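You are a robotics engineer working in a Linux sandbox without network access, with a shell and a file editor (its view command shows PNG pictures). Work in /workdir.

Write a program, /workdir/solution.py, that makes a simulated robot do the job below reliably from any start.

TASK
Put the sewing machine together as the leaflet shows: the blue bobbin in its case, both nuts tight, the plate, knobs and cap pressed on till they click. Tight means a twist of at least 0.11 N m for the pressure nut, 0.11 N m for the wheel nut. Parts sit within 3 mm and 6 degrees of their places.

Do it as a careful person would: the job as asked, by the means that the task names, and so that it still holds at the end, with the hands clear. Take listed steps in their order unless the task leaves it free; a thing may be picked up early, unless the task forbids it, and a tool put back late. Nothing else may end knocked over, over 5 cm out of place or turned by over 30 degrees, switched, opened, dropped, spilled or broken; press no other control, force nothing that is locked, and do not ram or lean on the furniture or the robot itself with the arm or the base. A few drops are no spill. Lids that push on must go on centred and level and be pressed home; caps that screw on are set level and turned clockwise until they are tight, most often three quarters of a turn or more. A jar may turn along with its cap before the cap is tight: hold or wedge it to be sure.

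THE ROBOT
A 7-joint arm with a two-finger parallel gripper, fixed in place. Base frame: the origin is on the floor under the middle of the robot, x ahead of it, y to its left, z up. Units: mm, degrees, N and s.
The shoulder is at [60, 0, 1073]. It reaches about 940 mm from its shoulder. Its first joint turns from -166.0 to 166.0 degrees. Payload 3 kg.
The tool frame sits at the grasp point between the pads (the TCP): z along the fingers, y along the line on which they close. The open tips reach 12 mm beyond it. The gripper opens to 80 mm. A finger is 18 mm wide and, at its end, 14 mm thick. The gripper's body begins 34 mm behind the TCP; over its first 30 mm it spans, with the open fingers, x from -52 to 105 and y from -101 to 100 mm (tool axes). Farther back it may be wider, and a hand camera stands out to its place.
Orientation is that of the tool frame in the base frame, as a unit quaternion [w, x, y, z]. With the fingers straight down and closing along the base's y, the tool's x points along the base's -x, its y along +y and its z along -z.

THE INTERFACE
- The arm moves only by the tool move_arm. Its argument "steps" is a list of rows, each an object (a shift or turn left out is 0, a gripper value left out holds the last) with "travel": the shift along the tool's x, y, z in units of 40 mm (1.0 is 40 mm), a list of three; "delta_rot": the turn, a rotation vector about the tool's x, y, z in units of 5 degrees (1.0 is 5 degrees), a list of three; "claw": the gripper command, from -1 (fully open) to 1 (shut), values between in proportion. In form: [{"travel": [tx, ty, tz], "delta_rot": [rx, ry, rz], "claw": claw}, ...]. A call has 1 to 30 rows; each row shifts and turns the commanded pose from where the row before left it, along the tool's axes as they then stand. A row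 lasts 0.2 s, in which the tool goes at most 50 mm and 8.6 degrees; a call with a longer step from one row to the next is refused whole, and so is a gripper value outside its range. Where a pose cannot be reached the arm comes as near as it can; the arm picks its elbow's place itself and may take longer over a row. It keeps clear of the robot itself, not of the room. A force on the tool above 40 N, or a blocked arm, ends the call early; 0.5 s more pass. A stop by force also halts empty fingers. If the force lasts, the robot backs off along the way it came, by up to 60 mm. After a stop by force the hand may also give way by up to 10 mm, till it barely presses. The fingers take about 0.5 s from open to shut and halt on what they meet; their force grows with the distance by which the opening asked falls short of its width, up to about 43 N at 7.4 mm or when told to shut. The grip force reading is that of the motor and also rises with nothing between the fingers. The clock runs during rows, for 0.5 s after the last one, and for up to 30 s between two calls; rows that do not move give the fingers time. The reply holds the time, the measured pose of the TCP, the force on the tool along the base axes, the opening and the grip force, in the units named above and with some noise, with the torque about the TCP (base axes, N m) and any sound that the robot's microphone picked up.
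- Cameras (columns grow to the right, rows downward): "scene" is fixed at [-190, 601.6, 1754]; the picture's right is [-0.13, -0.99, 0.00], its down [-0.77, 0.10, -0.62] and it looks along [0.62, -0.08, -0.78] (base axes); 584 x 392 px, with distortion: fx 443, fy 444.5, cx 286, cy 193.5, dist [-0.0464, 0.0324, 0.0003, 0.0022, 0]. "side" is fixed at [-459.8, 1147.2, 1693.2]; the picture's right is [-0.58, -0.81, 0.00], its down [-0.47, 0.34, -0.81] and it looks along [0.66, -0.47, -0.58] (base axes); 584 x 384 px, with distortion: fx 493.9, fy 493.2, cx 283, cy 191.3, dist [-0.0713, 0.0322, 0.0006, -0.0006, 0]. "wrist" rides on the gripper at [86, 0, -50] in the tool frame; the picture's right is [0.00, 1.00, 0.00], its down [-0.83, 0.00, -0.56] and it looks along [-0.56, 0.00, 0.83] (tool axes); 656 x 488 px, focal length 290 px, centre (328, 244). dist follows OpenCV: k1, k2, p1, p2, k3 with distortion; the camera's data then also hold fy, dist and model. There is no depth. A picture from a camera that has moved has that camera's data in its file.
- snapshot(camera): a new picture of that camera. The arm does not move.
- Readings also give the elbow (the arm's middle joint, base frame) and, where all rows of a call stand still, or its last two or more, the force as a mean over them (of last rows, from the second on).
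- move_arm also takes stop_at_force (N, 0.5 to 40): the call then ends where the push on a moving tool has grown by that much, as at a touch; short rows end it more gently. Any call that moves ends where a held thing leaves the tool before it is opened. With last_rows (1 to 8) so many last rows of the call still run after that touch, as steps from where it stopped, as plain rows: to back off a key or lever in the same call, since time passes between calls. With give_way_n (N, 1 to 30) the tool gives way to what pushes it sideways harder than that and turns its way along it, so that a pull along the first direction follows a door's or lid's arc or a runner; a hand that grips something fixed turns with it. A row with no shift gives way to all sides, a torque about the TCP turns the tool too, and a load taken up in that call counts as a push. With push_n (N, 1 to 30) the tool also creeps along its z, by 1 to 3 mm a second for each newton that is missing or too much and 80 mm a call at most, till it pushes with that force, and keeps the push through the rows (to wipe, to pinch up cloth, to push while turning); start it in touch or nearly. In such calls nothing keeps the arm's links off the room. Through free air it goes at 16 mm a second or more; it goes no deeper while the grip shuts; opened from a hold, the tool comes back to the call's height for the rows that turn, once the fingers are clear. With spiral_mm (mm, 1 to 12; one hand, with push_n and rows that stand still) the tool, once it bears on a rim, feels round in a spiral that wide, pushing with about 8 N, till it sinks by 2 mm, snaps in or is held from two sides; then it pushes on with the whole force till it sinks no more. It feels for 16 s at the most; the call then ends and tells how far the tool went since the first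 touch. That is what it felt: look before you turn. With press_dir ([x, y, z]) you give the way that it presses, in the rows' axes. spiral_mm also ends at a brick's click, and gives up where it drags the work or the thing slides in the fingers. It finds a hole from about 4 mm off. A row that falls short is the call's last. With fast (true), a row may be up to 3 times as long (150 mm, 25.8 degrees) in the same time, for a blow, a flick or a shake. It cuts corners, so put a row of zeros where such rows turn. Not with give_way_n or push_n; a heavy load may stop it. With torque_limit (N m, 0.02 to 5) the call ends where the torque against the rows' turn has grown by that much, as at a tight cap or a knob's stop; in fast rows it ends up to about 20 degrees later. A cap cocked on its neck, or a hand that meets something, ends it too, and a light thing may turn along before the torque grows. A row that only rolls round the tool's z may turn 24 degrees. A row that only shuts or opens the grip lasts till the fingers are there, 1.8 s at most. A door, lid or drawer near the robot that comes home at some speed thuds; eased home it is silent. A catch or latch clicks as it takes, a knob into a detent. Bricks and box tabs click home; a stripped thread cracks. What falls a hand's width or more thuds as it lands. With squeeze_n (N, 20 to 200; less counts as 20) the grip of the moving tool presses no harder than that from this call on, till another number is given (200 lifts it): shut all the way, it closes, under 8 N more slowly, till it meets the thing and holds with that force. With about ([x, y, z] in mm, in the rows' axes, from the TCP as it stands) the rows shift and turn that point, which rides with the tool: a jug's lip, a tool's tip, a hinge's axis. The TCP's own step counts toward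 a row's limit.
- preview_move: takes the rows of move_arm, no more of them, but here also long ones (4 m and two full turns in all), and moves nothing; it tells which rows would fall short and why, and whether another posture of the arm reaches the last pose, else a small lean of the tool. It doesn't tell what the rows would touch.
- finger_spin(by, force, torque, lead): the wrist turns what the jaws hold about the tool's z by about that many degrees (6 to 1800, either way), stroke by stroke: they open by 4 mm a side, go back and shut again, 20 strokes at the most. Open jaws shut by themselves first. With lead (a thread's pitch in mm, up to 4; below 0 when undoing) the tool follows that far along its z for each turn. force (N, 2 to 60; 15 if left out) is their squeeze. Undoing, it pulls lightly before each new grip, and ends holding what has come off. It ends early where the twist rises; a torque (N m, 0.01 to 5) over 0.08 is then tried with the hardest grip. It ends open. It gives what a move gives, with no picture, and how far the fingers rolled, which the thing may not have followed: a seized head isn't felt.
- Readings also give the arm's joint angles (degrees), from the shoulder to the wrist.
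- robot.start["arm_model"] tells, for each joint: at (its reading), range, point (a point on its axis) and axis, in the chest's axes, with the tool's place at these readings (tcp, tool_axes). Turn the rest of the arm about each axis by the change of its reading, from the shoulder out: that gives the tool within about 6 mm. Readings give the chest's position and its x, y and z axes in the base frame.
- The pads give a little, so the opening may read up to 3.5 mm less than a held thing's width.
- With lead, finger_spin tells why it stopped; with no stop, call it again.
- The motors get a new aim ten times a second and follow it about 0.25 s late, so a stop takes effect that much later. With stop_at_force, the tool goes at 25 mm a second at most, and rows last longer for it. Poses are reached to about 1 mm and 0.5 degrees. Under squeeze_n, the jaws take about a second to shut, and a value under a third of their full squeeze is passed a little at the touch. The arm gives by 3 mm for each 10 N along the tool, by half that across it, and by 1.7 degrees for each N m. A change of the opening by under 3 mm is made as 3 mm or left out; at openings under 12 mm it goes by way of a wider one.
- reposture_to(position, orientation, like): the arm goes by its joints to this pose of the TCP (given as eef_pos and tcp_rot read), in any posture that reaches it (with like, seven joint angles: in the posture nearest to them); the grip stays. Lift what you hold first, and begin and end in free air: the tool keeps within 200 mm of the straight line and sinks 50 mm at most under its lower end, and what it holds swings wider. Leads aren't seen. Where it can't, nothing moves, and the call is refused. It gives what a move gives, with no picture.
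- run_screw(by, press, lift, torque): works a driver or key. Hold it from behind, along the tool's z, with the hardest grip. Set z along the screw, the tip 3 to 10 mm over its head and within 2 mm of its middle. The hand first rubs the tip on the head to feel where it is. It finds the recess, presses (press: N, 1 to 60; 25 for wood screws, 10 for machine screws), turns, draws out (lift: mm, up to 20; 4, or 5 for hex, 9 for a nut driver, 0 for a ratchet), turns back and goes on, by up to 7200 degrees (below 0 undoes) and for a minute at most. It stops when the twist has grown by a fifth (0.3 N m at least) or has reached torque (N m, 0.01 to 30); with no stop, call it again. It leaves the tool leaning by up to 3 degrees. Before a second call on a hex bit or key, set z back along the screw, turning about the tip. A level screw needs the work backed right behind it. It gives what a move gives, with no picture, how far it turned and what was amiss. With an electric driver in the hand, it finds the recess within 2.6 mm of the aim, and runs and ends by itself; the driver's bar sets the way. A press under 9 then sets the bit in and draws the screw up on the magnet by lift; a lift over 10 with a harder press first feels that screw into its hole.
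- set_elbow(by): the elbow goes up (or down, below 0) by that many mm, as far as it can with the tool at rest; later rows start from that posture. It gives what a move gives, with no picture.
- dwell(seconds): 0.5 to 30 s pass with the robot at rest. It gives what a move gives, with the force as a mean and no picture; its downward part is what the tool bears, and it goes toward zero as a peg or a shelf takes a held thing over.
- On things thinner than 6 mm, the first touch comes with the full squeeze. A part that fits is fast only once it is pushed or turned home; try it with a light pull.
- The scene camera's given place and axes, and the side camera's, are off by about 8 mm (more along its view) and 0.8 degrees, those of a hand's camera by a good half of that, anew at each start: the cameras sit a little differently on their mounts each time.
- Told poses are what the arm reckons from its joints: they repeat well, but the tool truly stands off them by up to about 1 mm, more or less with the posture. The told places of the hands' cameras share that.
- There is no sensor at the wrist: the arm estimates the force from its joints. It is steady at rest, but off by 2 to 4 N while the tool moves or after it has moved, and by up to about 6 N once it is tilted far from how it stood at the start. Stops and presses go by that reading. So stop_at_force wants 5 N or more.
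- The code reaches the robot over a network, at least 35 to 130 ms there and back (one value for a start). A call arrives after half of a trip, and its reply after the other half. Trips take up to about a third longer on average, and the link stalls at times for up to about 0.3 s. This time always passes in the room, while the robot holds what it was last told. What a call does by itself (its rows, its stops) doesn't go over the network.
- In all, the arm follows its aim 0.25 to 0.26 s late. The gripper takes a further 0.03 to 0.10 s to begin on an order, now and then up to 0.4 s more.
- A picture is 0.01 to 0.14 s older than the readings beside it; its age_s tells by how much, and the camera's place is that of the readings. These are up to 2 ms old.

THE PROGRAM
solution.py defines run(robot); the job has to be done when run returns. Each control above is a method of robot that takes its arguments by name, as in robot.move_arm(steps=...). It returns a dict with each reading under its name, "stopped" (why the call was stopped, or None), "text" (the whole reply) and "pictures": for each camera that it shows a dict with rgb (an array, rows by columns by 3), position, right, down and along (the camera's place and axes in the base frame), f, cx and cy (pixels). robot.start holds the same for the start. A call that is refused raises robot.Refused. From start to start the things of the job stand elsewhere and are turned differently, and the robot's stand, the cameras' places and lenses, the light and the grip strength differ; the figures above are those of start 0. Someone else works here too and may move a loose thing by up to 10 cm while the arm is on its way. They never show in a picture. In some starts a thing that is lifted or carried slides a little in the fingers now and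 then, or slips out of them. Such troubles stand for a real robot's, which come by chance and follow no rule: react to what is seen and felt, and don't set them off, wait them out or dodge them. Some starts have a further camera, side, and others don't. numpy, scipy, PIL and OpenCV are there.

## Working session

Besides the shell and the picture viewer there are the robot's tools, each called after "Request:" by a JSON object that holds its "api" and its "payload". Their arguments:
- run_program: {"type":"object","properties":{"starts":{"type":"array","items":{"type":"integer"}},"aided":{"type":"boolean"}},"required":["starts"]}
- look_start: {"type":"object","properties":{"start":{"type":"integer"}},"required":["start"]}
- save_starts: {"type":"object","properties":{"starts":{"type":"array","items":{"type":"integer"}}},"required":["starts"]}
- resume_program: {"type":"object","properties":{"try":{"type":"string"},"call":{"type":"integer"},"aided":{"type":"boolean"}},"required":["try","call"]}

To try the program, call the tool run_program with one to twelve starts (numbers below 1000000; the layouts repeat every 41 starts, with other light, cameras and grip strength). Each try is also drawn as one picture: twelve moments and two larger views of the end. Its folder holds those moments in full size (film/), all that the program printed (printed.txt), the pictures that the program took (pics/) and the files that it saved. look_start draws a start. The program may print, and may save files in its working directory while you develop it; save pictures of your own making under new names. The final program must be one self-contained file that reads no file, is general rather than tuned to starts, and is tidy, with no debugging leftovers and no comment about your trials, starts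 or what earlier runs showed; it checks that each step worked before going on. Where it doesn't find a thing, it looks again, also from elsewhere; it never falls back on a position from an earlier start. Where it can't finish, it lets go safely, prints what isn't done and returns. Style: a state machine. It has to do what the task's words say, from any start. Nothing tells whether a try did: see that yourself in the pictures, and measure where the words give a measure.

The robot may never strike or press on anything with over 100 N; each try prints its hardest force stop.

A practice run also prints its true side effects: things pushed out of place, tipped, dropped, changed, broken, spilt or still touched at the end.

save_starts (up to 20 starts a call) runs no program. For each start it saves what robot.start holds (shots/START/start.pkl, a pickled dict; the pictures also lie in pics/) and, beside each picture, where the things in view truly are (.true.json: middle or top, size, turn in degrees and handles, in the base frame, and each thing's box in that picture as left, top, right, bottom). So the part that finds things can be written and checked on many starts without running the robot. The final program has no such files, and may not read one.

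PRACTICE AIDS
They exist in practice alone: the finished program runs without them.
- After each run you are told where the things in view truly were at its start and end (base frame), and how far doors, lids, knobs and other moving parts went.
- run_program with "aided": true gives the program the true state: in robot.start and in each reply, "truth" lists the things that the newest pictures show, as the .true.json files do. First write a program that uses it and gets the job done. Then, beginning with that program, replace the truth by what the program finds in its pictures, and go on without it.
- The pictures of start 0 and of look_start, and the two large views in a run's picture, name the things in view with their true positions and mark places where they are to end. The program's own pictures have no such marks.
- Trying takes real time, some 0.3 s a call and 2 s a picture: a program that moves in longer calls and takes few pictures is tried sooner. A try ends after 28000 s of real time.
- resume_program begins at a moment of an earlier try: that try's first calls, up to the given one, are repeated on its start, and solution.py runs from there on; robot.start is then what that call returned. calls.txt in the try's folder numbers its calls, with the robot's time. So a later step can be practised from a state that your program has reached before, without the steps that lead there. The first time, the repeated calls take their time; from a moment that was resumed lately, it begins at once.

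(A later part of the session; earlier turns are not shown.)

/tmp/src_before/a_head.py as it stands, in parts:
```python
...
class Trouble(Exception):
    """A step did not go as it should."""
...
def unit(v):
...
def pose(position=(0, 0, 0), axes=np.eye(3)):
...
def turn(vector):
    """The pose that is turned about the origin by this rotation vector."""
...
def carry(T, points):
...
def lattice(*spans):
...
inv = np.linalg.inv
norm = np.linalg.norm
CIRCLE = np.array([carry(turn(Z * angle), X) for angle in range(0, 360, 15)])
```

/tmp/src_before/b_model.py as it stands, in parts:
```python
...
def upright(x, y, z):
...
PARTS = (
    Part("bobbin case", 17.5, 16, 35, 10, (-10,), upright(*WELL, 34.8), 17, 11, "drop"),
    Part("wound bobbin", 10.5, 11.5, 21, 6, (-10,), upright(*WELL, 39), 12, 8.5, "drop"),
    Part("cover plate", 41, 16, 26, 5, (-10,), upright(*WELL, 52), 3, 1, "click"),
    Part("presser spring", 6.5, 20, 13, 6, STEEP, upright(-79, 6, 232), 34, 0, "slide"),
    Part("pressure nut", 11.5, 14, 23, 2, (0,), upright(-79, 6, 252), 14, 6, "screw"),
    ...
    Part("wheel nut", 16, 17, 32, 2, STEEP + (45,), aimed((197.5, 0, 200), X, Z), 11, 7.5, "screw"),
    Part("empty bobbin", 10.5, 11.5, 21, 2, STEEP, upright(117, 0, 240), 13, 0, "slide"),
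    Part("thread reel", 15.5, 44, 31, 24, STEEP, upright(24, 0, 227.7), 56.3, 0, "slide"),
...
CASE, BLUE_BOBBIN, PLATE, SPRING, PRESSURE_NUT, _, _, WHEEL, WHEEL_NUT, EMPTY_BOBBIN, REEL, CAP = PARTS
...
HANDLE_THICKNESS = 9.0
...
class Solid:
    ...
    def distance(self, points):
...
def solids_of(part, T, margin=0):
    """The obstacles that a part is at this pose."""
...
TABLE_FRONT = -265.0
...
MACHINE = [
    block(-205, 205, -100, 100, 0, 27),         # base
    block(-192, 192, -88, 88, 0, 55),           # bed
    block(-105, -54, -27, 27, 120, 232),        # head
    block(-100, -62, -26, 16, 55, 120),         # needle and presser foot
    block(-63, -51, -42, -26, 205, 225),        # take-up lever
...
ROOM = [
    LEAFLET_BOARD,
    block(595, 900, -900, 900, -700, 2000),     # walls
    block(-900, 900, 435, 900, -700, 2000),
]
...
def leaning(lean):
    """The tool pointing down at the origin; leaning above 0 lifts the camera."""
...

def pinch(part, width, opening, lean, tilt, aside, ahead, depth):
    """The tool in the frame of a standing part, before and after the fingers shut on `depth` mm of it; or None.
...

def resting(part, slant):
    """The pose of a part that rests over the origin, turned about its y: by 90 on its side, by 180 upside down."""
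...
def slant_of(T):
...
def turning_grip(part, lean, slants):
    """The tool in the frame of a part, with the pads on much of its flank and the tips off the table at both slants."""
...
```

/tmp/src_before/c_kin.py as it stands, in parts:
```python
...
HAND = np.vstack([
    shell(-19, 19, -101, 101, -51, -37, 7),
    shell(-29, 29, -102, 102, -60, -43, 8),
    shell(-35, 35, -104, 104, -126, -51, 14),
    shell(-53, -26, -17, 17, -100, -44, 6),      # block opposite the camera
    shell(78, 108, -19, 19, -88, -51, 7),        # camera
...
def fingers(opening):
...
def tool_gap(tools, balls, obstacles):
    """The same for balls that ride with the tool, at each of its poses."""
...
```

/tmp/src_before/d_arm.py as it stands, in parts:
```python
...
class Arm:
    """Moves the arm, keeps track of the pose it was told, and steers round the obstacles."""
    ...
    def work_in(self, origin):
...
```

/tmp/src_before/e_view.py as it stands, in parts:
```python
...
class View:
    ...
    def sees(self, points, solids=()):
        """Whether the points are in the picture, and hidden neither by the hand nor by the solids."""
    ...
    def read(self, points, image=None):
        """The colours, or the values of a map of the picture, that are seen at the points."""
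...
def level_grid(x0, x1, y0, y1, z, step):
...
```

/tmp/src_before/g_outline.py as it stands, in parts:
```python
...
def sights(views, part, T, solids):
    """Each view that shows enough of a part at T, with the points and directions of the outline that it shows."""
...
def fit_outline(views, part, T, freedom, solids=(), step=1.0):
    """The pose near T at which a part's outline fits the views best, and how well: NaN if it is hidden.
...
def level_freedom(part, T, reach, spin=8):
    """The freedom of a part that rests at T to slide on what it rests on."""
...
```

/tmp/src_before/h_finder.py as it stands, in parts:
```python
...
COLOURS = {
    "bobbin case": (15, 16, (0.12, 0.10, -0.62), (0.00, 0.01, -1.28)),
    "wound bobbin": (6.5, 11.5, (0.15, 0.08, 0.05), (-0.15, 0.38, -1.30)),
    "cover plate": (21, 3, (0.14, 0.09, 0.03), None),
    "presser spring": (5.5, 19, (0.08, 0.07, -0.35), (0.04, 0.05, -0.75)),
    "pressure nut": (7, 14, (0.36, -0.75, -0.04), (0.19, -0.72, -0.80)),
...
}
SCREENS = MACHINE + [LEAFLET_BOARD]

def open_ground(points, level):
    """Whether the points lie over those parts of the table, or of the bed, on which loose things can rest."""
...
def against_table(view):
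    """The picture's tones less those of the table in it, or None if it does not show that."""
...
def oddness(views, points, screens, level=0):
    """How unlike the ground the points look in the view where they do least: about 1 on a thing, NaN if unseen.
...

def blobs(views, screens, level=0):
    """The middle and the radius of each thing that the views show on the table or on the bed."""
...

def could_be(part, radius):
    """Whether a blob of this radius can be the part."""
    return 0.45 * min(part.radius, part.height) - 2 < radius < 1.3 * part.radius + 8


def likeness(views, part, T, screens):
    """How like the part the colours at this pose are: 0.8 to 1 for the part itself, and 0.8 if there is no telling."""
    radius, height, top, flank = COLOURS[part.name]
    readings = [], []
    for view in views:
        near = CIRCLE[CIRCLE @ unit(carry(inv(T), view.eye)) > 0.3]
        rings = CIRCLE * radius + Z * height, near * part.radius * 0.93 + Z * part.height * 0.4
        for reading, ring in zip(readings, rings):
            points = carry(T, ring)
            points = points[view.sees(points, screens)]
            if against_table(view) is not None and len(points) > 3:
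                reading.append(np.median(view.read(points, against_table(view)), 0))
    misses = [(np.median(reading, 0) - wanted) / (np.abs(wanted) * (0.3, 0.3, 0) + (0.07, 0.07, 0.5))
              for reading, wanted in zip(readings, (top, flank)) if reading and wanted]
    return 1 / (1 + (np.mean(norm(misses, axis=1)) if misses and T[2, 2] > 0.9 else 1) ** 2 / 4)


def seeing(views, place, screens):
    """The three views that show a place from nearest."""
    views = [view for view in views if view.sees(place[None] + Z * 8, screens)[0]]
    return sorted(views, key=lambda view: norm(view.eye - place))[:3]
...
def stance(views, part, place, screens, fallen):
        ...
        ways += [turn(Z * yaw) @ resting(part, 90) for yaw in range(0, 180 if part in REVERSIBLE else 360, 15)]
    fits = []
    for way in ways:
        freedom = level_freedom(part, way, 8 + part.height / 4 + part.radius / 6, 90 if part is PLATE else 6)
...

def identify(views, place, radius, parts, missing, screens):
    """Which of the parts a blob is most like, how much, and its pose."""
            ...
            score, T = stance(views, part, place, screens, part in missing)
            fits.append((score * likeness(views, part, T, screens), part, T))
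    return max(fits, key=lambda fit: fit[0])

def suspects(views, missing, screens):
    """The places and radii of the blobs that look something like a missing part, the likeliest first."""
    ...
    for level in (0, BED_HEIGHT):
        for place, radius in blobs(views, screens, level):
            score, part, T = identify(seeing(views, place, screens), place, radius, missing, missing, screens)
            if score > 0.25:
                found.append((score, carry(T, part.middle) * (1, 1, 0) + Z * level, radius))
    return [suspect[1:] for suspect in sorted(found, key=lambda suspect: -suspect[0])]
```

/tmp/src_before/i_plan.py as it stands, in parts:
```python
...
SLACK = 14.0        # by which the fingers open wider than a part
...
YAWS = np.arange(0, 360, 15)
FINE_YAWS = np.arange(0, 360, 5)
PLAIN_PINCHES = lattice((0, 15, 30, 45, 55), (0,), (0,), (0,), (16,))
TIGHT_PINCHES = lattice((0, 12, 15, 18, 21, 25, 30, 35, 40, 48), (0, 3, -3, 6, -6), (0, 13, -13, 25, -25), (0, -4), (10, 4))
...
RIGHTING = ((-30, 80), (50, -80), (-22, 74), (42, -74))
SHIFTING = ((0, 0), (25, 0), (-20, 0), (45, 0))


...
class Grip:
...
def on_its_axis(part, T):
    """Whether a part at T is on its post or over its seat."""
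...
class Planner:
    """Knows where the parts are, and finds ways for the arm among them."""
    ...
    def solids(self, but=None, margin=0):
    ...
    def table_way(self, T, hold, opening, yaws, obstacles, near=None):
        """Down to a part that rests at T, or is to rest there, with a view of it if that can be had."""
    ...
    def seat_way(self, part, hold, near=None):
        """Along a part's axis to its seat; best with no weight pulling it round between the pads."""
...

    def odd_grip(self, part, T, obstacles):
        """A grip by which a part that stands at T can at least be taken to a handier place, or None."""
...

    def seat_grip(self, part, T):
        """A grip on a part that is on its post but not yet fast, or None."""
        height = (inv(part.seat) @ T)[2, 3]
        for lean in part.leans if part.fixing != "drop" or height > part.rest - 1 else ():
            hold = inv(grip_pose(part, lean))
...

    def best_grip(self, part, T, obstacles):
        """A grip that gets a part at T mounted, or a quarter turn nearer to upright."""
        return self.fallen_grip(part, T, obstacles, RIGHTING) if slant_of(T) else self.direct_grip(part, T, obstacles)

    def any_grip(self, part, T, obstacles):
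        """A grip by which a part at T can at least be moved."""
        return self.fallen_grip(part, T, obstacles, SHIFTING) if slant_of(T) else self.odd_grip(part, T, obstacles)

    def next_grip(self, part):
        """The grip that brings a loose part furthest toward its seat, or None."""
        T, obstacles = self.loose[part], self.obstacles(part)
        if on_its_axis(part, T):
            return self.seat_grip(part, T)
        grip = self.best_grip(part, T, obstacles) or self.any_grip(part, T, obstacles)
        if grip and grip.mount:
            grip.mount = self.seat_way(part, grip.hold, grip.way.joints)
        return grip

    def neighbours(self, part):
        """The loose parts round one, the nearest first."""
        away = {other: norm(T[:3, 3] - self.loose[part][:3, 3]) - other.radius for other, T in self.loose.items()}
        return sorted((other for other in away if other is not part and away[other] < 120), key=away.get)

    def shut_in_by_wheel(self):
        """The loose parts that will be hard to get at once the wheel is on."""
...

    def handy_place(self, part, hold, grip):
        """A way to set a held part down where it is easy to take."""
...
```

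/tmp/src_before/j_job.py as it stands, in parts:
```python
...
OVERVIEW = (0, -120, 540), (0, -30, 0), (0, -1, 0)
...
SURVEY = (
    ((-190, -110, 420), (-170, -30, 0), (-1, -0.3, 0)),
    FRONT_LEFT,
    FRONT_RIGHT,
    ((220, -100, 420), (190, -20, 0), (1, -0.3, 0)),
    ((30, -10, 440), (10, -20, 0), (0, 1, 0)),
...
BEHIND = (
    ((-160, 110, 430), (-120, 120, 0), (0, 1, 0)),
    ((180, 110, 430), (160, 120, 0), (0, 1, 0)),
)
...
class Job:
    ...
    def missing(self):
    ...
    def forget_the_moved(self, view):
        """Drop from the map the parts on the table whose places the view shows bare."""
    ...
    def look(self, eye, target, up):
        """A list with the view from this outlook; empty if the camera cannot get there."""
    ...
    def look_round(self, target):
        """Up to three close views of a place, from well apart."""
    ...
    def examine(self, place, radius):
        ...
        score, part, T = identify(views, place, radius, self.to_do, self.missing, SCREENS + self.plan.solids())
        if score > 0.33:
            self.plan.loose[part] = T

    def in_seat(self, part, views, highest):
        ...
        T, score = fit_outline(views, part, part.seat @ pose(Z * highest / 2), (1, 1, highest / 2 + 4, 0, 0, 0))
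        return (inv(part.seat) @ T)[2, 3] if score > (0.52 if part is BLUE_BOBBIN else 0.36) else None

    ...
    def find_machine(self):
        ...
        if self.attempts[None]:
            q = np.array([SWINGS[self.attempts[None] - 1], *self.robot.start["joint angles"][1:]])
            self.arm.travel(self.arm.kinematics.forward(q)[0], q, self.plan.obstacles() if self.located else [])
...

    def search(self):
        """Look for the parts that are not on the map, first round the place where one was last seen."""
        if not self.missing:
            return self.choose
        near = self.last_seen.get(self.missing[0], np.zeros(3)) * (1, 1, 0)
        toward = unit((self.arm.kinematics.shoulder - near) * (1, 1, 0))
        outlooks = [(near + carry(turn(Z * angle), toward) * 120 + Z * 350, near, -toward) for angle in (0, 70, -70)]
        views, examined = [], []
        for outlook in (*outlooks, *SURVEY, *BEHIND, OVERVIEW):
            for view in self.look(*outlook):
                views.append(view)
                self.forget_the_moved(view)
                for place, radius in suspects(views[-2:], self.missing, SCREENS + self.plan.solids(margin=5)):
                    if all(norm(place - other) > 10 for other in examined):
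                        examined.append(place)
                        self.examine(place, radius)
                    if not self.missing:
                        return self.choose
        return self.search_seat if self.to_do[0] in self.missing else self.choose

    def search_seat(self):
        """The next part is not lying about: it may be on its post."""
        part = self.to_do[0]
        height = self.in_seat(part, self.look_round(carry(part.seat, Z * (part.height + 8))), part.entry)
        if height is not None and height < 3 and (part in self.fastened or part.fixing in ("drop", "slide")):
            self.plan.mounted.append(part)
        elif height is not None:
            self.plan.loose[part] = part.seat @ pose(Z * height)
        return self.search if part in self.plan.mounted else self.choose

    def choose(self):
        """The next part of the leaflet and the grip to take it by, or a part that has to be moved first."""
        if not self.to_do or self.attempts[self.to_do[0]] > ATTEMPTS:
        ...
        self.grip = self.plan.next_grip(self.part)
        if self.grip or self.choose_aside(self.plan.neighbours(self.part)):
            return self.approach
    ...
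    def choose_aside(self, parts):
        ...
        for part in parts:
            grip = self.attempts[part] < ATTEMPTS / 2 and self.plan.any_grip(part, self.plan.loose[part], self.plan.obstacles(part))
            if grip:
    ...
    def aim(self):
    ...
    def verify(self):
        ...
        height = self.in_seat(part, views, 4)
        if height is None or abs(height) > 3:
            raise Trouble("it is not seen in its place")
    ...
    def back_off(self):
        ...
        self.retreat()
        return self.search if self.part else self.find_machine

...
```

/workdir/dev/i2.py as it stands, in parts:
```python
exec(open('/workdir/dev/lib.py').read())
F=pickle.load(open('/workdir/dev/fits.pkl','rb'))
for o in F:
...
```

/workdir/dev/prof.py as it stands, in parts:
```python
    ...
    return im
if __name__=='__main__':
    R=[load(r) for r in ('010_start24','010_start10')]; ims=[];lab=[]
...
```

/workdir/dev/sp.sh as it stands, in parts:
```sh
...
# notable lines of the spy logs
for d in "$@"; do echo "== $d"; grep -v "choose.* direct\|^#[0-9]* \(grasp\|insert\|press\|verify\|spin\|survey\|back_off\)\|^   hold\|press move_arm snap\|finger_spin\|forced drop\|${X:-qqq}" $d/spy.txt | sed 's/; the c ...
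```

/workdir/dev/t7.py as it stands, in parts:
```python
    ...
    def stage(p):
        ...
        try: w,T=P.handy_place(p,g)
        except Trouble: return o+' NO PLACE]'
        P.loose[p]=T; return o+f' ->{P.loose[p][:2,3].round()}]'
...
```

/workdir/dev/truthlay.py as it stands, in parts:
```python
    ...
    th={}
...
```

```bash
cd /workdir; cat > dev/i3.py <<'E'
exec(open('/workdir/dev/lib.py').read())
F=pickle.load(open('/workdir/dev/fits.pkl','rb')); L={}
def readings(views,part,T,screens):
    radius,height,top,flank=COLOURS[part.name]; R=[],[]
    for view in views:
        eye=carry(inv(T),view.eye); sight=unit(eye-part.middle)
        end=CIRCLE*radius+Z*(height if sight[2]>0 else 0)
        side=CIRCLE[CIRCLE@sight>0.3]*part.radius*0.93+Z*part.height*0.4
        for r,ring in zip(R,(end[:24*(abs(sight[2])>.3)],side)):
            P=carry(T,ring); P=P[view.sees(P,screens)]
            if against_table(view) is not None and len(P)>3: r.append(np.median(view.read(P,against_table(view)),0))
    return [np.median(r,0) if r else np.full(3,np.nan) for r in R]
out=[]
for o in F:
    if o['run'] not in L: L[o['run']]=load(o['run'])
    V=L[o['run']][2][o['k']:o['k']+3]; part=BY[o['name']]; l=V[0].log
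    screens=SCREENS+[s for n in l.get('mounted',[q.name for q in PARTS[:PARTS.index(part)]]) for s in solids_of(BY[n],BY[n].seat)]
    ev=[(sc-.2)*sum(n for n,_ in per) for T,sc,per in o['F']]; T,sc,per=o['F'][int(np.argmax(ev))]; m=carry(T,part.middle)
    good=norm(m-o['true'])<4; R=readings(V,part,T,screens)
    B=blobs(V,screens) if o['place'][2]==0 else []
    b=min(((norm((p-m)[:2]),r) for p,r in B),default=(99,0))
    ground=open_ground(m*(1,1,0)+Z*(o['place'][2]+6),o['place'][2]); clear=min(s.distance(m) for s in MACHINE if s.top>o['place'][2]+1)-min(part.radius,part.height/2)
    out.append(dict(o,T=T,sc=sc,per=per,good=good,R=R,b=b,clear=clear,m=m))
    if good and slant_of(T): print(part.name,slant_of(T),'%.2f'%sc,R[0]-COLOURS[part.name][2],R[1]-(COLOURS[part.name][3] or np.nan),np.round(b),round(clear))
print()
for o in out:
    if not o['good'] and o['sc']>.27: print(o['run'][-2:],o['k'],o['name'][:10],slant_of(o['T']),o['m'].round(),'%.2f %.2f'%(o['sc'],min(s for n,s in o['per'])),sum(n for n,s in o['per']),o['R'][0].round(1),o['R'][1].round(1),np.round(o['b']),round(o['clear']))
pickle.dump(out,open('/workdir/dev/fits2.pkl','wb'))
E
python3 dev/i3.py | sed 's/\. / /g; s/\.\]/]/g; s/  */ /g' > /tmp/o.txt; wc -l /tmp/o.txt; head -85 /tmp/o.txt
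```

```text
141 /tmp/o.txt
bobbin case 90 0.55 [-0.14 -0.1 -0.78] [0.14 0.1 0.07] [ 5 15] 26
stitch knob 90 0.45 [-0.08 -0.07 -0.7 ] [0.08 0.03 0.41] [ 8 14] 9
stitch knob 90 0.50 [-0.08 -0.06 -0.69] [0.09 0.04 0.46] [ 8 14] 9
tension knob 90 0.65 [ 0.02 -0.11 -0.85] [0.45 0.06 0.09] [ 1 13] 64
hand wheel 180 0.48 [-0 -0.02 0.2 ] [nan nan nan] [ 1 34] 54
wheel nut 180 0.48 [-0.01 0.01 -0.07] [-0.03 -0.01 0.03] [1 9] 63
wheel nut 90 0.39 [-0.18 -0.07 -0.27] [0.12 0.06 0.01] [17 4] 140
wheel nut 90 0.47 [-0.18 -0.07 -0.24] [0.13 0.06 0.07] [18 4] 139
thread reel 90 0.63 [-0.12 -0.07 -0.86] [-0.04 0.08 -0.05] [ 3 19] 67
thread reel 90 0.56 [-0.11 -0.06 -0.72] [-0.02 0.07 0.05] [ 3 17] 53
thread reel 90 0.55 [-0.11 -0.07 -0.72] [-0.01 0.06 0.03] [ 5 17] 61
thread reel 90 0.59 [-0.1 -0.06 -0.73] [-0.02 0.08 0.03] [ 2 17] 65
bobbin case 90 0.56 [-0.13 -0.08 -0.57] [0.13 0.11 0.23] [ 1 14] 80
bobbin case 90 0.56 [-0.13 -0.08 -0.6 ] [0.12 0.09 0.25] [ 1 14] 75
pressure nut 90 0.51 [-0.13 -0.16 -0.6 ] [ 0.2 -0.12 0.06] [ 0 12] 24
stitch knob 180 0.62 [ 0.01 -0 -0.12] [-0.02 -0.01 -0.13] [ 0 19] 14
stitch knob 90 0.42 [-0.1 -0.06 -0.72] [0.07 0.04 0.38] [ 3 15] 69
hand wheel 180 0.47 [-0.01 -0.01 0.14] [nan nan nan] [12 36] 61
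wheel nut 180 0.37 [-0 0.01 -0.18] [-0.02 -0.02 -0.08] [ 4 12] 19
thread reel 90 0.64 [-0.09 -0.05 -0.9 ] [-0.01 0.1 0.06] [ 4 18] 31
thread reel 90 0.55 [-0.11 -0.07 -0.74] [-0.01 0.08 -0.02] [ 2 20] 95

12 62 wound bobb 90 [-135 -121 11] 0.30 0.16 304 [-0 -0 -1.4] [ 0.1 0.1 -1.6] [12 16] 16
12 74 wound bobb 90 [-129 -124 11] 0.29 0.19 285 [ 0.1 0.1 -1.5] [ 0.1 0.1 -1.5] [12 15] 18
12 80 wound bobb 90 [121 -69 66] 0.52 0.33 218 [ 0.2 0.1 -1.2] [ 0.2 0 -0.9] [99 0] 13
12 155 wound bobb 90 [-129 -124 11] 0.32 0.20 281 [ 0.1 0.1 -1.8] [ 0.1 0.1 -1.4] [12 15] 18
12 170 wound bobb 90 [-136 -122 11] 0.28 0.16 305 [-0 0 -1.4] [ 0.1 0.1 -1.7] [13 15] 16
12 208 wound bobb 90 [174 56 66] 0.30 0.17 304 [ 0.3 -0.2 -1 ] [ 0.2 0.1 -1.3] [99 0] 24
12 212 wound bobb 90 [186 -65 66] 0.43 0.22 303 [ 0.2 0.1 -1 ] [ 0.2 0.1 -1.1] [99 0] 39
12 218 presser sp 90 [200 91 7] 0.30 0.23 47 [-0 -0 -1] [nan nan nan] [16 3] -6
12 238 wound bobb 90 [-133 -139 10] 0.28 0.18 305 [-0 -0 -1.3] [ 0 0 -1.3] [ 6 14] 34
12 241 wound bobb 90 [-138 -145 11] 0.28 0.16 304 [-0 -0 -1] [ 0 0 -1.4] [12 14] 39
12 244 presser sp 90 [-299 -66 7] 0.38 0.34 43 [ 0.1 0.1 -0.4] [ 0.1 0.1 -0.4] [ 1 10] 88
12 271 wound bobb 90 [-129 -123 10] 0.28 0.17 282 [ 0.1 0.1 -1.4] [ 0.1 0.1 -1.3] [13 15] 18
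12 274 wound bobb 90 [ 68 -82 66] 0.55 0.22 304 [ 0.2 0.1 -1.4] [ 0.2 0.1 -1.1] [99 0] 40
12 388 wound bobb 90 [-136 -144 10] 0.27 0.17 303 [-0 -0 -0.9] [-0 0 -1.3] [11 14] 38
12 401 wound bobb 90 [-38 -82 66] 0.56 0.24 304 [ 0.2 0.1 -1.3] [ 0.2 0.1 -1.1] [99 0] 55
12 435 pressure n 90 [-135 -143 12] 0.32 0.17 332 [-0 -0 -1] [ 0 0.1 -1.4] [10 15] 36
12 449 pressure n 90 [-136 -143 12] 0.33 0.17 332 [-0 -0 -0.9] [ 0 0 -1.4] [10 15] 36
12 461 pressure n 90 [-133 -140 12] 0.30 0.21 329 [-0 -0 -1.1] [ 0 0 -1.3] [ 7 16] 33
12 464 pressure n 90 [-137 -144 12] 0.32 0.19 330 [-0 0 -0.9] [ 0 0.1 -1.3] [12 13] 37
12 485 stitch kno 90 [-138 -132 19] 0.35 0.29 447 [-0 0 -1.4] [ 0.1 0.1 -1.2] [ 6 15] 21
12 559 stitch kno 90 [ 175 -111 19] 0.31 0.20 396 [ 0.2 -0.1 -0.3] [ 0.2 -0 -0.1] [11 14] 0
12 610 wheel nut 90 [ 170 -117 16] 0.31 0.22 390 [ 0.1 -0.1 -0.5] [ 0.2 -0.1 -0.1] [ 9 15] 8
12 616 wheel nut 90 [-136 -134 16] 0.41 0.37 391 [-0 -0 -1.5] [ 0.1 0.1 -1.2] [ 4 16] 26
12 628 wheel nut 0 [-163 -14 64] 0.30 0.16 384 [ 0.2 0.1 -0.4] [ 0.2 0.1 -0.2] [99 0] 54
12 631 wheel nut 0 [-162 -12 64] 0.31 0.17 384 [ 0.2 0.1 -0.4] [ 0.2 0.1 -0.1] [99 0] 54
12 647 wheel nut 90 [ 1 -173 16] 0.35 0.28 397 [ 0.9 -0 -1.6] [ 1 0 -1.1] [ 4 13] 64
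12 712 reel cap 90 [-161 -213 13] 0.29 0.23 387 [-0 0 -1.4] [ 0.1 0.1 -1.2] [ 6 13] 106
12 715 reel cap 90 [ 178 -123 13] 0.31 0.23 387 [ 0.1 -0.1 -0.5] [ 0.2 -0.1 -0.2] [ 3 14] 15
12 728 reel cap 90 [-161 -213 13] 0.30 0.22 387 [-0 -0 -1.5] [ 0.1 0.1 -1.3] [ 6 13] 106
12 739 reel cap 90 [ 178 -123 13] 0.31 0.20 388 [ 0.1 -0.1 -0.4] [ 0.2 -0.1 -0.1] [ 4 14] 15
12 760 reel cap 90 [323 16 13] 0.28 0.12 366 [ 0.2 0.1 -1.4] [-0 -0 -0.3] [7 5] 110
12 816 reel cap 90 [-157 -14 68] 0.29 0.25 328 [ 0.1 0.1 -0.5] [ 0.2 0.1 -0.4] [99 0] 49
12 822 reel cap 90 [212 18 13] 0.38 0.14 259 [ 0.1 0.1 -1 ] [ 0.1 0 -0.9] [17 6] -1
12 829 reel cap 90 [212 23 13] 0.36 0.19 306 [ 0.2 0.1 -1.1] [ 0 -0 -1.2] [8 7] 0
12 839 reel cap 90 [225 10 13] 0.27 0.09 336 [ 0.1 0 -1.3] [ 0.2 0 -1.2] [12 6] 13
12 855 reel cap 90 [216 -17 13] 0.28 0.18 387 [ 0.1 0.1 -1.4] [ 0 0 -0.7] [ 8 10] 3
12 861 reel cap 90 [ 175 -119 13] 0.32 0.15 367 [ 0.1 -0.1 -0.4] [ 0.2 -0.1 -0.1] [ 5 15] 11
12 872 reel cap 90 [226 3 13] 0.28 0.11 367 [ 0.2 0.1 -1.3] [ 0.2 0.1 -1.3] [19 12] 13
12 895 reel cap 90 [ 177 -123 13] 0.35 0.23 388 [ 0.1 -0.1 -0.5] [ 0.2 -0.1 -0.1] [ 5 13] 16
12 899 reel cap 90 [ 178 -120 13] 0.31 0.16 367 [ 0.1 -0.1 -0.4] [ 0.2 -0.1 -0.1] [ 1 13] 13
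12 902 reel cap 90 [-160 -216 13] 0.29 0.16 367 [-0 -0 -1.4] [ 0 0 -1.3] [ 6 14] 109
12 980 reel cap 90 [212 25 13] 0.34 0.17 372 [ 0.1 0.1 -1.1] [ 0 -0 -1.3] [39 37] 0
12 1006 reel cap 90 [216 -14 13] 0.28 0.15 386 [ 0.2 0.1 -1.4] [ 0 -0 -0.7] [ 9 10] 4
12 1052 reel cap 90 [169 -97 13] 0.33 0.23 252 [ 0.2 -0 0.1] [nan nan nan] [26 13] -8
12 1056 reel cap 90 [ 179 -123 13] 0.30 0.20 388 [ 0.1 -0.1 -0.5] [ 0.2 -0.1 -0.2] [ 2 15] 15
12 1066 reel cap 90 [-164 -209 13] 0.30 0.18 386 [-0 0 -1.2] [ 0.1 0.1 -1.2] [12 13] 102
12 1118 reel cap 90 [-42 -82 68] 0.49 0.16 388 [ 0.2 0.1 -1.3] [ 0.2 0.1 -1.1] [99 0] 52
29 76 wound bobb 90 [-271 -125 11] 0.32 0.24 305 [ 0.1 0.1 -1.6] [ 0.1 0.1 -1.4] [10 17] 65
29 96 wound bobb 90 [-271 -125 11] 0.35 0.27 304 [ 0.1 0.1 -1.5] [ 0.1 0.1 -1.3] [11 18] 65
29 100 wound bobb 90 [-288 -121 11] 0.34 0.18 303 [ 0.2 0.1 -2 ] [ 0.1 0.1 -1.2] [12 17] 80
29 107 wound bobb 90 [-44 81 66] 0.34 0.22 303 [ 0.2 0.1 -1.4] [ 0.3 0 -1 ] [99 0] 62
29 110 wound bobb 90 [-6 82 66] 0.47 0.19 304 [ 0.2 0.1 -1.6] [ 0.2 0.1 -1 ] [99 0] 81
29 116 presser sp 90 [-197 91 7] 0.34 0.20 43 [ 0.1 -0 -0.8] [nan nan nan] [146 9] -6
29 120 wound bobb 90 [-271 -125 11] 0.34 0.24 305 [ 0.1 0.1 -1.6] [ 0.1 0.1 -1.4] [10 17] 65
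29 128 wound bobb 90 [205 -74 10] 0.31 0.19 228 [ 0 -0 -1.3] [nan nan nan] [73 12] -5
29 149 wound bobb 0 [199 -70 6] 0.35 0.20 72 [nan nan nan] [-0 -0.1 -1.7] [78 12] -6
29 183 presser sp 90 [202 90 6] 0.29 0.21 38 [-0 -0 -0.9] [-0 -0.1 -1.8] [55 4] -6
29 209 presser sp 90 [-208 -74 7] 0.35 0.18 73 [ 0.3 -0.1 -0.9] [ 0 0 -0.8] [78 9] -4
29 217 wound bobb 90 [-287 -120 11] 0.33 0.18 304 [ 0.2 0.1 -2.1] [ 0.2 0.1 -1.1] [12 17] 79
29 221 wound bobb 90 [75 69 66] 0.38 0.23 303 [ 0.2 0 -1.5] [ 0.3 -0.3 -0.5] [99 0] 25
29 225 wound bobb 90 [54 83 66] 0.45 0.20 304 [ 0.2 0 -1.6] [ 0.2 0.1 -0.8] [99 0] 48
29 302 wound bobb 90 [61 70 66] 0.48 0.28 304 [ 0.2 0 -1.6] [ 0.3 -0.3 -0.3] [99 0] 34
29 336 wound bobb 90 [68 82 66] 0.48 0.19 304 [ 0.2 0.1 -1.9] [ 0.2 0.1 -0.9] [99 0] 40
```

```bash
cd /workdir; python3 - <<'E'
s=open('src/h_finder.py').read()
s=s.replace('''SCREENS = MACHINE''','''SHADE = np.array([-0.11, -0.06, -0.6])     # what a face loses of these when it is turned from the lamps to the side
SCREENS = MACHINE''')
old=s[s.index("def blobs("):s.index("def could_be(")]
new='''def blobs(views, screens, level=0, heights=(6,)):
    """The middle and the radius of each thing that the views show at one of the heights over the table or the bed."""
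    points = level_grid(-570, 570, TABLE_FRONT, -TABLE_FRONT, level, 2)
    ground = open_ground(points + Z * 6, level)
    odd = np.zeros(ground.shape, np.float32)
    for height in heights:
        odd[ground] = np.fmax(odd[ground], oddness(views, points[ground] + Z * height, screens, level))
    found = cv2.GaussianBlur(np.minimum(odd, 1.5), (0, 0), 1) > 0.75
    depth = cv2.GaussianBlur(cv2.distanceTransform(found.astype(np.uint8), cv2.DIST_L2, 5), (0, 0), 0.6) * 2
    things = []
    while depth.max() > 2.2 and len(things) < 30:
        cell = np.unravel_index(depth.argmax(), depth.shape)
        things.append((points[cell], depth[cell]))
        depth[norm(points - points[cell], axis=-1) < 1.4 * depth[cell] + 9] = 0
    return things


'''
s=s.replace(old,new)
old=s[s.index("def likeness("):s.index("def seeing(")]
new='''def likeness(views, part, T, screens):
    """How like the part the colours at this pose are: 0.8 to 1 for the part itself, and 0.8 if there is no telling."""
    radius, height, *colours = COLOURS[part.name]
    readings = [], []
    for view in views:
        sight = unit(carry(inv(T), view.eye) - part.middle)
        end = CIRCLE * radius + Z * height * (sight[2] > 0) if abs(sight[2]) > 0.3 else CIRCLE[:0]
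        flank = CIRCLE[CIRCLE @ sight > 0.3] * part.radius * 0.93 + Z * part.height * 0.4
        for reading, ring in zip(readings, (end, flank)):
            points = carry(T, ring)
            points = points[view.sees(points, screens)]
            if against_table(view) is not None and len(points) > 3:
                reading.append(np.median(view.read(points, against_table(view)), 0))
    shades = np.outer((1, -0.6), SHADE) * (slant_of(T) == 90)
    misses = [(np.median(reading, 0) - colour - shade) / (np.abs(colour) * (0.3, 0.3, 0) + (0.07, 0.07, 0.5))
              for reading, colour, shade in zip(readings, colours, shades) if reading and colour]
    return 1 / (1 + (np.mean(norm(misses, axis=1)) if misses else 1) ** 2 / 4)


'''
s=s.replace(old,new)
old=s[s.index("    fits = []\n    for way in ways:"):s.index("def identify(")]
new='''    fits = [(-np.inf, 0, None)]
    for way in ways:
        freedom = level_freedom(part, way, 8 + part.height / 4 + part.radius / 6, 90 if part is PLATE else 6)
        T, score = fit_outline(views, part, pose(place) @ way, freedom, screens, 1.5)
        length = sum(len(points) for _, points, _ in sights(views, part, T, screens))
        room = min(solid.distance(carry(T, part.middle)) for solid in MACHINE) - min(part.radius, part.height / 2)
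        if length > 30 * len(views) and room > -2.5:
            fits.append(((score - 0.2) * length, score, T))
    return max(fits, key=lambda fit: fit[0])[1:]


'''
s=s.replace(old,new)
s=s.replace('''            fits.append((score * likeness(views, part, T, screens), part, T))
''','''            fits.append((score and score * likeness(views, part, T, screens), part, T))
''')
s=s.replace("for place, radius in blobs(views, screens, level):","for place, radius in blobs(views, screens, level, (6, 14)):")
open('src/h_finder.py','w').write(s)
E
cat > dev/i4.py <<'E'
exec(open('/workdir/dev/lib.py').read())
F=pickle.load(open('/workdir/dev/fits2.pkl','rb')); L={}; neg=[]
for o in F:
    if not(o['good'] or o['sc']>.25): continue
    if o['run'] not in L: L[o['run']]=load(o['run'])
    V=L[o['run']][2][o['k']:o['k']+3]; part=BY[o['name']]; l=V[0].log
    screens=SCREENS+[s for n in l.get('mounted',[q.name for q in PARTS[:PARTS.index(part)]]) for s in solids_of(BY[n],BY[n].seat)]
    k=likeness(V,part,o['T'],screens)
    if o['good']:
        b=min(((norm((p-o['m'])[:2]),r) for p,r in blobs(V,screens,0,(6,14))),default=(99,0))
        print(part.name[:7],slant_of(o['T']),'%.2f*%.2f'%(o['sc'],k),np.round(b),end='; ')
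    elif o['clear']>-2.5 and sum(n for n,s in o['per'])>90: neg.append((round(o['sc']*k,2),o['run'][-2:],o['k'],o['name'],slant_of(o['T']),o['m'].round().tolist()))
print(); print(*sorted(neg)[::-1][:14],sep='\n')
E
python3 dev/i4.py | sed 's/\. / /g; s/\.\]/]/g; s/  */ /g; s/np.float64//'
```

```text
bobbin 90 0.55*0.79 [ 3 16]; tension 0 0.70*0.84 [ 1 15]; wound b 0 0.65*0.88 [ 2 11]; reel ca 0 0.58*0.95 [ 0 13]; wheel n 0 0.52*0.99 [ 1 15]; pressur 0 0.74*0.86 [ 1 12]; presser 0 0.67*0.96 [1 6]; thread 0 0.72*0.94 [ 4 15]; cover p 0 0.60*0.94 [ 1 25]; cover p 0 0.61*0.89 [ 1 25]; presser 0 0.68*0.93 [1 6]; pressur 0 0.68*0.53 [91 15]; pressur 0 0.74*0.88 [ 1 12]; hand wh 0 0.64*0.99 [ 1 48]; wheel n 0 0.46*0.99 [ 0 15]; stitch 90 0.45*0.98 [ 8 14]; thread 0 0.68*0.97 [ 1 15]; thread 0 0.69*0.97 [ 3 15]; stitch 90 0.50*0.98 [ 8 14]; tension 90 0.65*0.73 [ 1 13]; hand wh 180 0.48*0.95 [ 9 41]; thread 0 0.67*0.96 [ 2 15]; wheel n 180 0.48*0.98 [ 6 16]; wheel n 90 0.39*0.80 [7 3]; wheel n 90 0.47*0.78 [6 4]; wheel n 0 0.47*0.99 [ 3 15]; empty b 0 0.65*0.83 [ 1 10]; thread 90 0.63*0.86 [ 2 21]; thread 90 0.56*0.93 [ 3 17]; thread 90 0.55*0.93 [ 5 17]; thread 90 0.59*0.92 [ 2 17]; thread 0 0.72*0.89 [ 1 15]; bobbin 0 0.63*0.94 [ 1 17]; bobbin 90 0.56*0.86 [ 1 16]; bobbin 0 0.63*0.95 [ 2 18]; bobbin 90 0.56*0.90 [ 1 16]; presser 0 0.55*0.90 [98 17]; wheel n 0 0.37*0.97 [ 0 15]; wheel n 0 0.40*0.96 [ 0 15]; presser 0 0.54*0.92 [1 6]; presser 0 0.46*0.64 [116 15]; tension 0 0.65*0.85 [ 0 15]; tension 0 0.65*0.85 [ 1 15]; hand wh 0 0.58*0.99 [ 5 49]; pressur 90 0.51*0.85 [ 0 12]; stitch 180 0.62*0.98 [ 2 19]; stitch 90 0.42*0.99 [ 2 16]; hand wh 180 0.47*0.98 [12 48]; reel ca 0 0.50*0.97 [ 1 13]; reel ca 0 0.51*0.97 [ 0 13]; wheel n 0 0.40*0.95 [ 0 16]; wheel n 180 0.37*0.96 [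 1 15]; thread 0 0.63*0.89 [ 1 16]; reel ca 0 0.62*0.90 [ 1 14]; thread 90 0.64*0.88 [ 1 18]; thread 90 0.55*0.92 [ 2 21]; 
((0.3), '12', 559, 'stitch knob', 90, [175.0, -111.0, 19.0])
((0.27), '29', 812, 'tension knob', 90, [125.0, -83.0, 69.0])
((0.26), '29', 438, 'presser spring', 90, [-107.0, 3.0, 62.0])
((0.23), '12', 895, 'reel cap', 90, [177.0, -123.0, 13.0])
((0.22), '29', 745, 'tension knob', 90, [35.0, 86.0, 69.0])
((0.22), '12', 861, 'reel cap', 90, [175.0, -119.0, 13.0])
((0.22), '12', 739, 'reel cap', 90, [178.0, -123.0, 13.0])
((0.22), '12', 401, 'wound bobbin', 90, [-38.0, -82.0, 66.0])
((0.21), '12', 899, 'reel cap', 90, [178.0, -120.0, 13.0])
((0.21), '12', 816, 'reel cap', 90, [-157.0, -14.0, 68.0])
((0.21), '12', 715, 'reel cap', 90, [178.0, -123.0, 13.0])
((0.21), '12', 274, 'wound bobbin', 90, [68.0, -82.0, 66.0])
((0.21), '12', 80, 'wound bobbin', 90, [121.0, -69.0, 66.0])
((0.2), '29', 895, 'wheel nut', 90, [-124.0, 1.0, 71.0])
```

```bash
cd /workdir; python3 - <<'E'
s=open('src/b_model.py').read()
old=s[s.index("def pinch("):s.index("def resting(")]
new='''def takes(part, slant):
    """Where a resting part can be pinched: how wide it is there, at what bearing, and up to what height."""
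    if slant == 90:
        return [(2 * part.radius, 0, part.radius + 2), (part.height, 90, 1.7 * part.radius)]
    return [(part.width, 0, part.height)] + [(HANDLE_THICKNESS, 90, part.height)] * (part is PLATE)


def pinch(low, high, width, opening, lean, tilt, aside, ahead, depth):
    """The tool over the origin, before and after the fingers shut on `depth` mm of what is there; or None.

    The tips stay between the heights `low` and `high`. Tilting lifts one finger. Shutting takes
    the tilt out, and draws in a part that stands aside.
    """
    rise, roll = np.sin(np.radians([lean, abs(tilt)]))
    highest = high - width / 2 * roll - ahead * rise
    tips = max(highest - depth, low + 9 * rise + (opening / 2 + 14) * roll)
    if highest - tips < 3.99:
        return None
    hand = leaning(lean) @ pose(Z * -12)
    return pose((-ahead, aside, tips)) @ turn(X * tilt) @ hand, pose((-ahead, 0, tips)) @ hand


'''
s=s.replace(old,new)
open('src/b_model.py','w').write(s)

s=open('src/i_plan.py').read()
s=s.replace("SHIFTING = ((0, 0), (25, 0), (-20, 0), (45, 0))\n","")
s=s.replace("PLAIN_PINCHES = lattice((0, 15, 30, 45, 55), (0,), (0,), (0,), (16,))","# The hand's lean and tilt, how far aside and ahead of the part it is, and how deep it takes it.\nPLAIN_PINCHES = lattice((0, 15, 30, 45, 55), (0,), (0,), (0,), (16, 8))")
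old=s[s.index("    def odd_grip("):s.index("    def seat_grip(")]
new='''    def shifting_grip(self, part, T, obstacles):
        """A grip by which a part that rests at T can at least be taken to a handier place, or None."""
        slant, low = slant_of(T), part.tips if part in (PLATE, WHEEL) else 1.5
        rest = resting(part, slant)
        best, least = None, np.inf
        for pinches, yaws, slack in ((PLAIN_PINCHES, YAWS, SLACK), (TIGHT_PINCHES, FINE_YAWS, 8)):
            if part is PLATE or slant == 90:
                yaws = (0, 180)
            for (lean, tilt, aside, ahead, depth), (width, across, high) in product(pinches, takes(part, slant)):
                opening = width + slack + 2 * abs(aside)
                rank = lean / 30 + abs(tilt) / 10 + abs(aside) / 25 + abs(ahead) / 8 + 4 / depth
                poses = rank < least and opening <= 80 and pinch(low, high, width, opening, lean, tilt, aside, ahead, depth)
                if poses:
                    grip, squared = turn(Z * across) @ poses
                    way = self.table_way(T @ inv(rest), inv(grip), opening, yaws, obstacles)
                    if way and way.cost + rank < least:
                        best, least = Grip(way, inv(squared) @ rest, width, opening, slant=slant), way.cost + rank
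            if least < 7:
                break
        return best

    def righting_grip(self, part, T, obstacles):
        """A grip by which a part on its side or upside down can be turned a quarter nearer to upright, or None."""
        best, least = None, np.inf
        place = T @ inv(resting(part, slant_of(T)))
        for rank, (lean, swing) in enumerate(RIGHTING):
            slant = np.sign(swing) * slant_of(T)
            grip = turning_grip(part, slant + lean, (slant, slant - swing))
            yaws = YAWS if abs(slant) == 180 else (180 * (swing < 0),)
            way = self.table_way(place, inv(resting(part, slant) @ grip), part.width + SLACK, yaws, obstacles)
            if way and way.cost + rank < least:
                best, least = Grip(way, inv(grip), part.width, part.width + SLACK, slant=slant - swing), way.cost + rank
        return best

'''
s=s.replace(old,new)
old=s[s.index("    def best_grip("):s.index("    def shut_in_by_wheel(")]
new='''    def best_grip(self, part, T, obstacles):
        """A grip that gets a part at T mounted, or nearer to upright."""
        return (self.righting_grip if slant_of(T) else self.direct_grip)(part, T, obstacles)

    def next_grip(self, part):
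        """The grip that brings a loose part furthest toward its seat, or None."""
        T, obstacles = self.loose[part], self.obstacles(part)
        if on_its_axis(part, T):
            return self.seat_grip(part, T)
        if part in (PLATE, WHEEL) and slant_of(T):
            return None
        grip = self.best_grip(part, T, obstacles) or self.shifting_grip(part, T, obstacles)
        if grip and grip.mount:
            grip.mount = self.seat_way(part, grip.hold, grip.way.joints)
        return grip

    def in_the_way(self, part):
        """The loose parts that keep the hand from this one."""
        fixed = MACHINE + ROOM + [solid for other in self.mounted for solid in solids_of(other, other.seat)]
        grip = self.shifting_grip(part, self.loose[part], fixed)
        return [other for other, T in self.loose.items() if grip and other is not part
                and tool_gap(grip.way.track, np.vstack([HAND, fingers(grip.opening)]), solids_of(other, T)).min() < 5]

'''
s=s.replace(old,new)
old=s[s.index("    def handy_place("):]
new='''    def free_spots(self, part):
        """Places on the table for a part, the handiest first, and away from the part that is due."""
        due = next(other for other in PARTS if other not in self.mounted)
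        crowd = self.obstacles(part) + (solids_of(due, self.loose[due], 70) if due in self.loose else [])
        spots = lattice(np.arange(-420, 421, 20), np.arange(TABLE_FRONT + 45 + part.radius, 1, 15), (10,))
        room = np.min([solid.distance(spots) for solid in crowd], 0) - part.radius
        reach, far = (norm((spots - point)[:, :2], axis=1) for point in (self.arm.kinematics.shoulder, self.arm.aim[:3, 3]))
        safety = np.minimum(room, 60) + np.minimum(spots[:, 1] - TABLE_FRONT, 90) / 2
        score = np.where(room > 20, safety - np.abs(reach - 520) / 8 - far / 8, -np.inf)
        while np.isfinite(score.max()):
            spot = spots[score.argmax()]
            score[norm(spots - spot, axis=1) < 55] = -np.inf
            yield spot * (1, 1, 0)

    def handy_place(self, part, hold, grip):
        """A way to set a held part down where it is easy to take."""
        obstacles = self.obstacles(part)
        later = obstacles + solids_of(WHEEL, WHEEL.seat) * (PARTS.index(part) > PARTS.index(WHEEL))
        hold, settled = hold @ inv(resting(part, grip.slant)), resting(part, abs(90 * round(grip.slant / 90)))
        turns = [YAWS]
        if part is PLATE or slant_of(settled) == 90:
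            turns = [(yaw,) for yaw in range(0, 360, 30)]
        best, least = None, np.inf
        for count, spot in enumerate(self.free_spots(part)):
            for yaws in turns:
                way = self.table_way(pose(spot), hold, grip.width + SLACK, yaws, obstacles, self.arm.joints)
                again = way and self.best_grip(part, way.track[-1] @ hold @ turn(Z * 180 * (grip.slant < 0)) @ settled, later)
                if again and way.cost / 2 + again.way.cost < least:
                    best, least = way, way.cost / 2 + again.way.cost
            if least < 5 + count:
                break
        if not best:
            raise Trouble("there is no free place to set it down")
        return best
'''
s=s.replace(old,new)
open('src/i_plan.py','w').write(s)

s=open('src/h_finder.py').read()
s=s.replace('''def could_be(part, radius):
    """Whether a blob of this radius can be the part."""
    return 0.45 * min(part.radius, part.height) - 2 < radius < 1.3 * part.radius + 8
''','''def could_be(part, radius):
    """Whether a blob of this radius can be the part; one of chrome may mirror the table nearly all over."""
    least = 0 if part in (WHEEL_NUT, EMPTY_BOBBIN) else 0.45 * min(part.radius, part.height) - 2
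    return least < radius < 1.3 * part.radius + 8
''')
s=s.replace("            if score > 0.25:\n                found.append","            if score > 0.18:\n                found.append")
open('src/h_finder.py','w').write(s)

s=open('src/j_job.py').read()
old=s[s.index("    def search(self):"):s.index("    def choose(self):")]
new='''    def search(self):
        """Look for the parts that are not on the map, first round the place where one was last seen."""
        if not self.missing:
            return self.choose
        near = self.last_seen.get(self.missing[0], np.zeros(3)) * (1, 1, 0)
        toward = carry(turn(Z * self.arm.dice.normal(0, 15)), unit((self.arm.kinematics.shoulder - near) * (1, 1, 0)))
        nearby = [(near + carry(turn(Z * angle), toward) * 130 + Z * 340, near, -toward) for angle in (0, 80, -80)]
        views, examined = [], []
        for outlooks in (nearby, (OVERVIEW, *SURVEY), BEHIND):
            for view in (view for outlook in outlooks for view in self.look(*outlook)):
                views.append(view)
                self.forget_the_moved(view)
            found = suspects(views, self.missing, SCREENS + self.plan.solids(margin=5))
            for place, radius in [one for one in found if all(norm(one[0] - other) > 10 for other in examined)][:len(self.missing) + 2]:
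                examined.append(place)
                self.examine(place, radius)
                if not self.missing:
                    return self.choose
        return self.choose

    def search_seat(self):
        """If the part was let go or lost at its seat, see whether it is there."""
        part = self.part
        if part in self.missing and part in self.last_seen and norm(carry(inv(part.seat), self.last_seen[part])[:2]) < 60:
            height = self.in_seat(part, self.look_round(carry(part.seat, Z * (part.height + 8))), part.entry)
            if height is not None and height < 3 and (part in self.fastened or part.fixing in ("drop", "slide")):
                self.plan.mounted.append(part)
            elif height is not None:
                self.plan.loose[part] = part.seat @ pose(Z * height)
        return self.search

'''
s=s.replace(old,new)
s=s.replace("self.plan.neighbours(self.part)","self.plan.in_the_way(self.part)")
s=s.replace("self.plan.any_grip(part,","self.plan.shifting_grip(part,")
s=s.replace("        return self.search if self.part else self.find_machine","        return self.search_seat if self.part else self.find_machine")
s=s.replace("        if score > 0.33:\n            self.plan.loose[part] = T","        if score > 0.29:\n            self.plan.loose[part] = T")
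s=s.replace('''        return (inv(part.seat) @ T)[2, 3] if score > (0.52 if part is BLUE_BOBBIN else 0.36) else None''','''        height = (inv(part.seat) @ T)[2, 3]
        return height if height > -2.7 and score > (0.52 if part is BLUE_BOBBIN else 0.36) else None''')
s=s.replace("if height is None or abs(height) > 3:","if height is None or height > 3:")
open('src/j_job.py','w').write(s)
E
cat > dev/t9.py <<'E'
exec(open('/workdir/dev/lib.py').read())
class R:
    def __init__(s,st): s.start=st
def play(s,name,x,y,z,slant,yaw,others=True):
    st,M,loose=layout(s); A=Arm(R(st)); A.work_in(M); P=Planner(A); p=BY[name]; i=PARTS.index(p)
    P.mounted=list(PARTS[:i]); P.loose={q:T for q,T in loose.items() if PARTS.index(q)>i and others and norm(T[:2,3]-(x,y))>q.radius+p.radius+12}; P.loose[p]=pose((x,y,z))@turn(Z*yaw)@resting(p,slant); o=''; t=time.time()
    for n in range(7):
        q=p; g=P.next_grip(p)
        if not g:
            for q in P.in_the_way(p):
                g=P.shifting_grip(q,P.loose[q],P.obstacles(q))
                if g: o+=f' ({q.name})'; break
        if not g: return False,o+' NO GRIP'
        if g.mount: return True,o+f' direct t{time.time()-t:.0f}'
        o+=f' [{slant_of(P.loose[q])}>{g.slant:.0f} c{g.way.cost:.1f}'; del P.loose[q]; A.aim=g.way.track[0]; A.reading=dict(A.reading,**{'joint angles':g.way.joints})
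        try: w=P.handy_place(q,g.hold,g)
        except Trouble: return False,o+' NO PLACE]'
        P.loose[q]=pose((*np.random.normal(0,4,2),0))@w.track[-1]@g.hold@inv(resting(q,g.slant))@turn(Z*(180*(g.slant<0)+np.random.normal(0,6)))@resting(q,abs(90*round(g.slant/90))); o+=f' {P.loose[q][:2,3].round()} c{w.cost:.1f}]'
    return False,o+' LOOP'
if __name__=='__main__' and len(sys.argv)<2:
  for s,*c in [(12,'bobbin case',-136,-133,0,90),(12,'stitch knob',174,-120,0,90),(12,'tension knob',-1,-174,0,90),(29,'pressure nut',-177,-131,0,90),(29,'empty bobbin',-105,-114,0,90),(29,'presser spring',-129,-39,55,0),(12,'thread reel',-32,-182,0,90)]:
    for yaw in (10,60,130)[:1+2*bool(c[-1])]: print(c[0],yaw,*play(s,*c,yaw),flush=True)
E
python3 dev/t9.py | sed 's/\. / /g; s/\.\]/]/g; s/  */ /g'
```

```text
bobbin case 10 True [90>90 c0.3 [-180 -169] c0.2] [90>10 c4.7 [-184 -177] c4.9] direct t1
bobbin case 60 True [90>90 c1.8 [-181 -161] c1.4] [90>16 c1.2 [-171 -173] c5.0] direct t1
bobbin case 130 True [90>90 c2.5 [-178 -163] c3.2] [90>16 c0.7 [-181 -171] c5.0] direct t1
stitch knob 10 True [90>90 c3.1 [ 173 -164] c2.2] [90>16 c1.1 [ 393 -154] c4.2] direct t2
stitch knob 60 True [90>90 c2.4 [ 408 -162] c0.9] [90>16 c1.1 [ 405 -158] c4.0] direct t6
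stitch knob 130 True [90>90 c3.0 [ 195 -163] c0.4] [90>16 c1.9 [ 401 -160] c4.2] direct t7
tension knob 10 True [90>90 c0.4 [ 13 -175] c0.3] [90>-10 c4.3 [ -3 -170] c3.3] direct t2
tension knob 60 True [90>90 c0.4 [ -2 -171] c0.1] [90>16 c1.6 [ 2 -175] c5.2] direct t2
tension knob 130 True [90>90 c0.9 [ 1 -162] c2.3] [90>16 c1.3 [ -5 -181] c5.2] direct t2
pressure nut 10 True [90>90 c0.5 [-275 -130] c0.4] [90>-16 c0.7 [-285 -136] c4.6] direct t1
pressure nut 60 True [90>90 c1.6 [-274 -128] c1.7] [90>-16 c0.5 [-283 -138] c4.6] direct t1
pressure nut 130 True [90>90 c1.8 [-271 -130] c0.9] [90>-16 c0.3 [-278 -131] c4.6] direct t1
empty bobbin 10 True [90>90 c5.6 [-279 -126] c1.8] [90>-16 c0.6 [-283 -138] c4.6] direct t1
empty bobbin 60 False NO GRIP
empty bobbin 130 False NO GRIP
presser spring 10 True [0>0 c3.3 [-277 -123] c0.2] direct t1
thread reel 10 True [90>90 c0.4 [ -22 -166] c0.2] [90>90 c0.1 [ -24 -165] c0.1] [90>-10 c2.2 [ -42 -181] c2.5] direct t3
thread reel 60 True [90>90 c0.4 [ -29 -151] c0.0] [90>16 c1.0 [ -33 -173] c1.8] direct t1
thread reel 130 True [90>90 c0.4 [ -28 -157] c0.9] [90>16 c1.5 [ -38 -172] c1.8] direct t2
```

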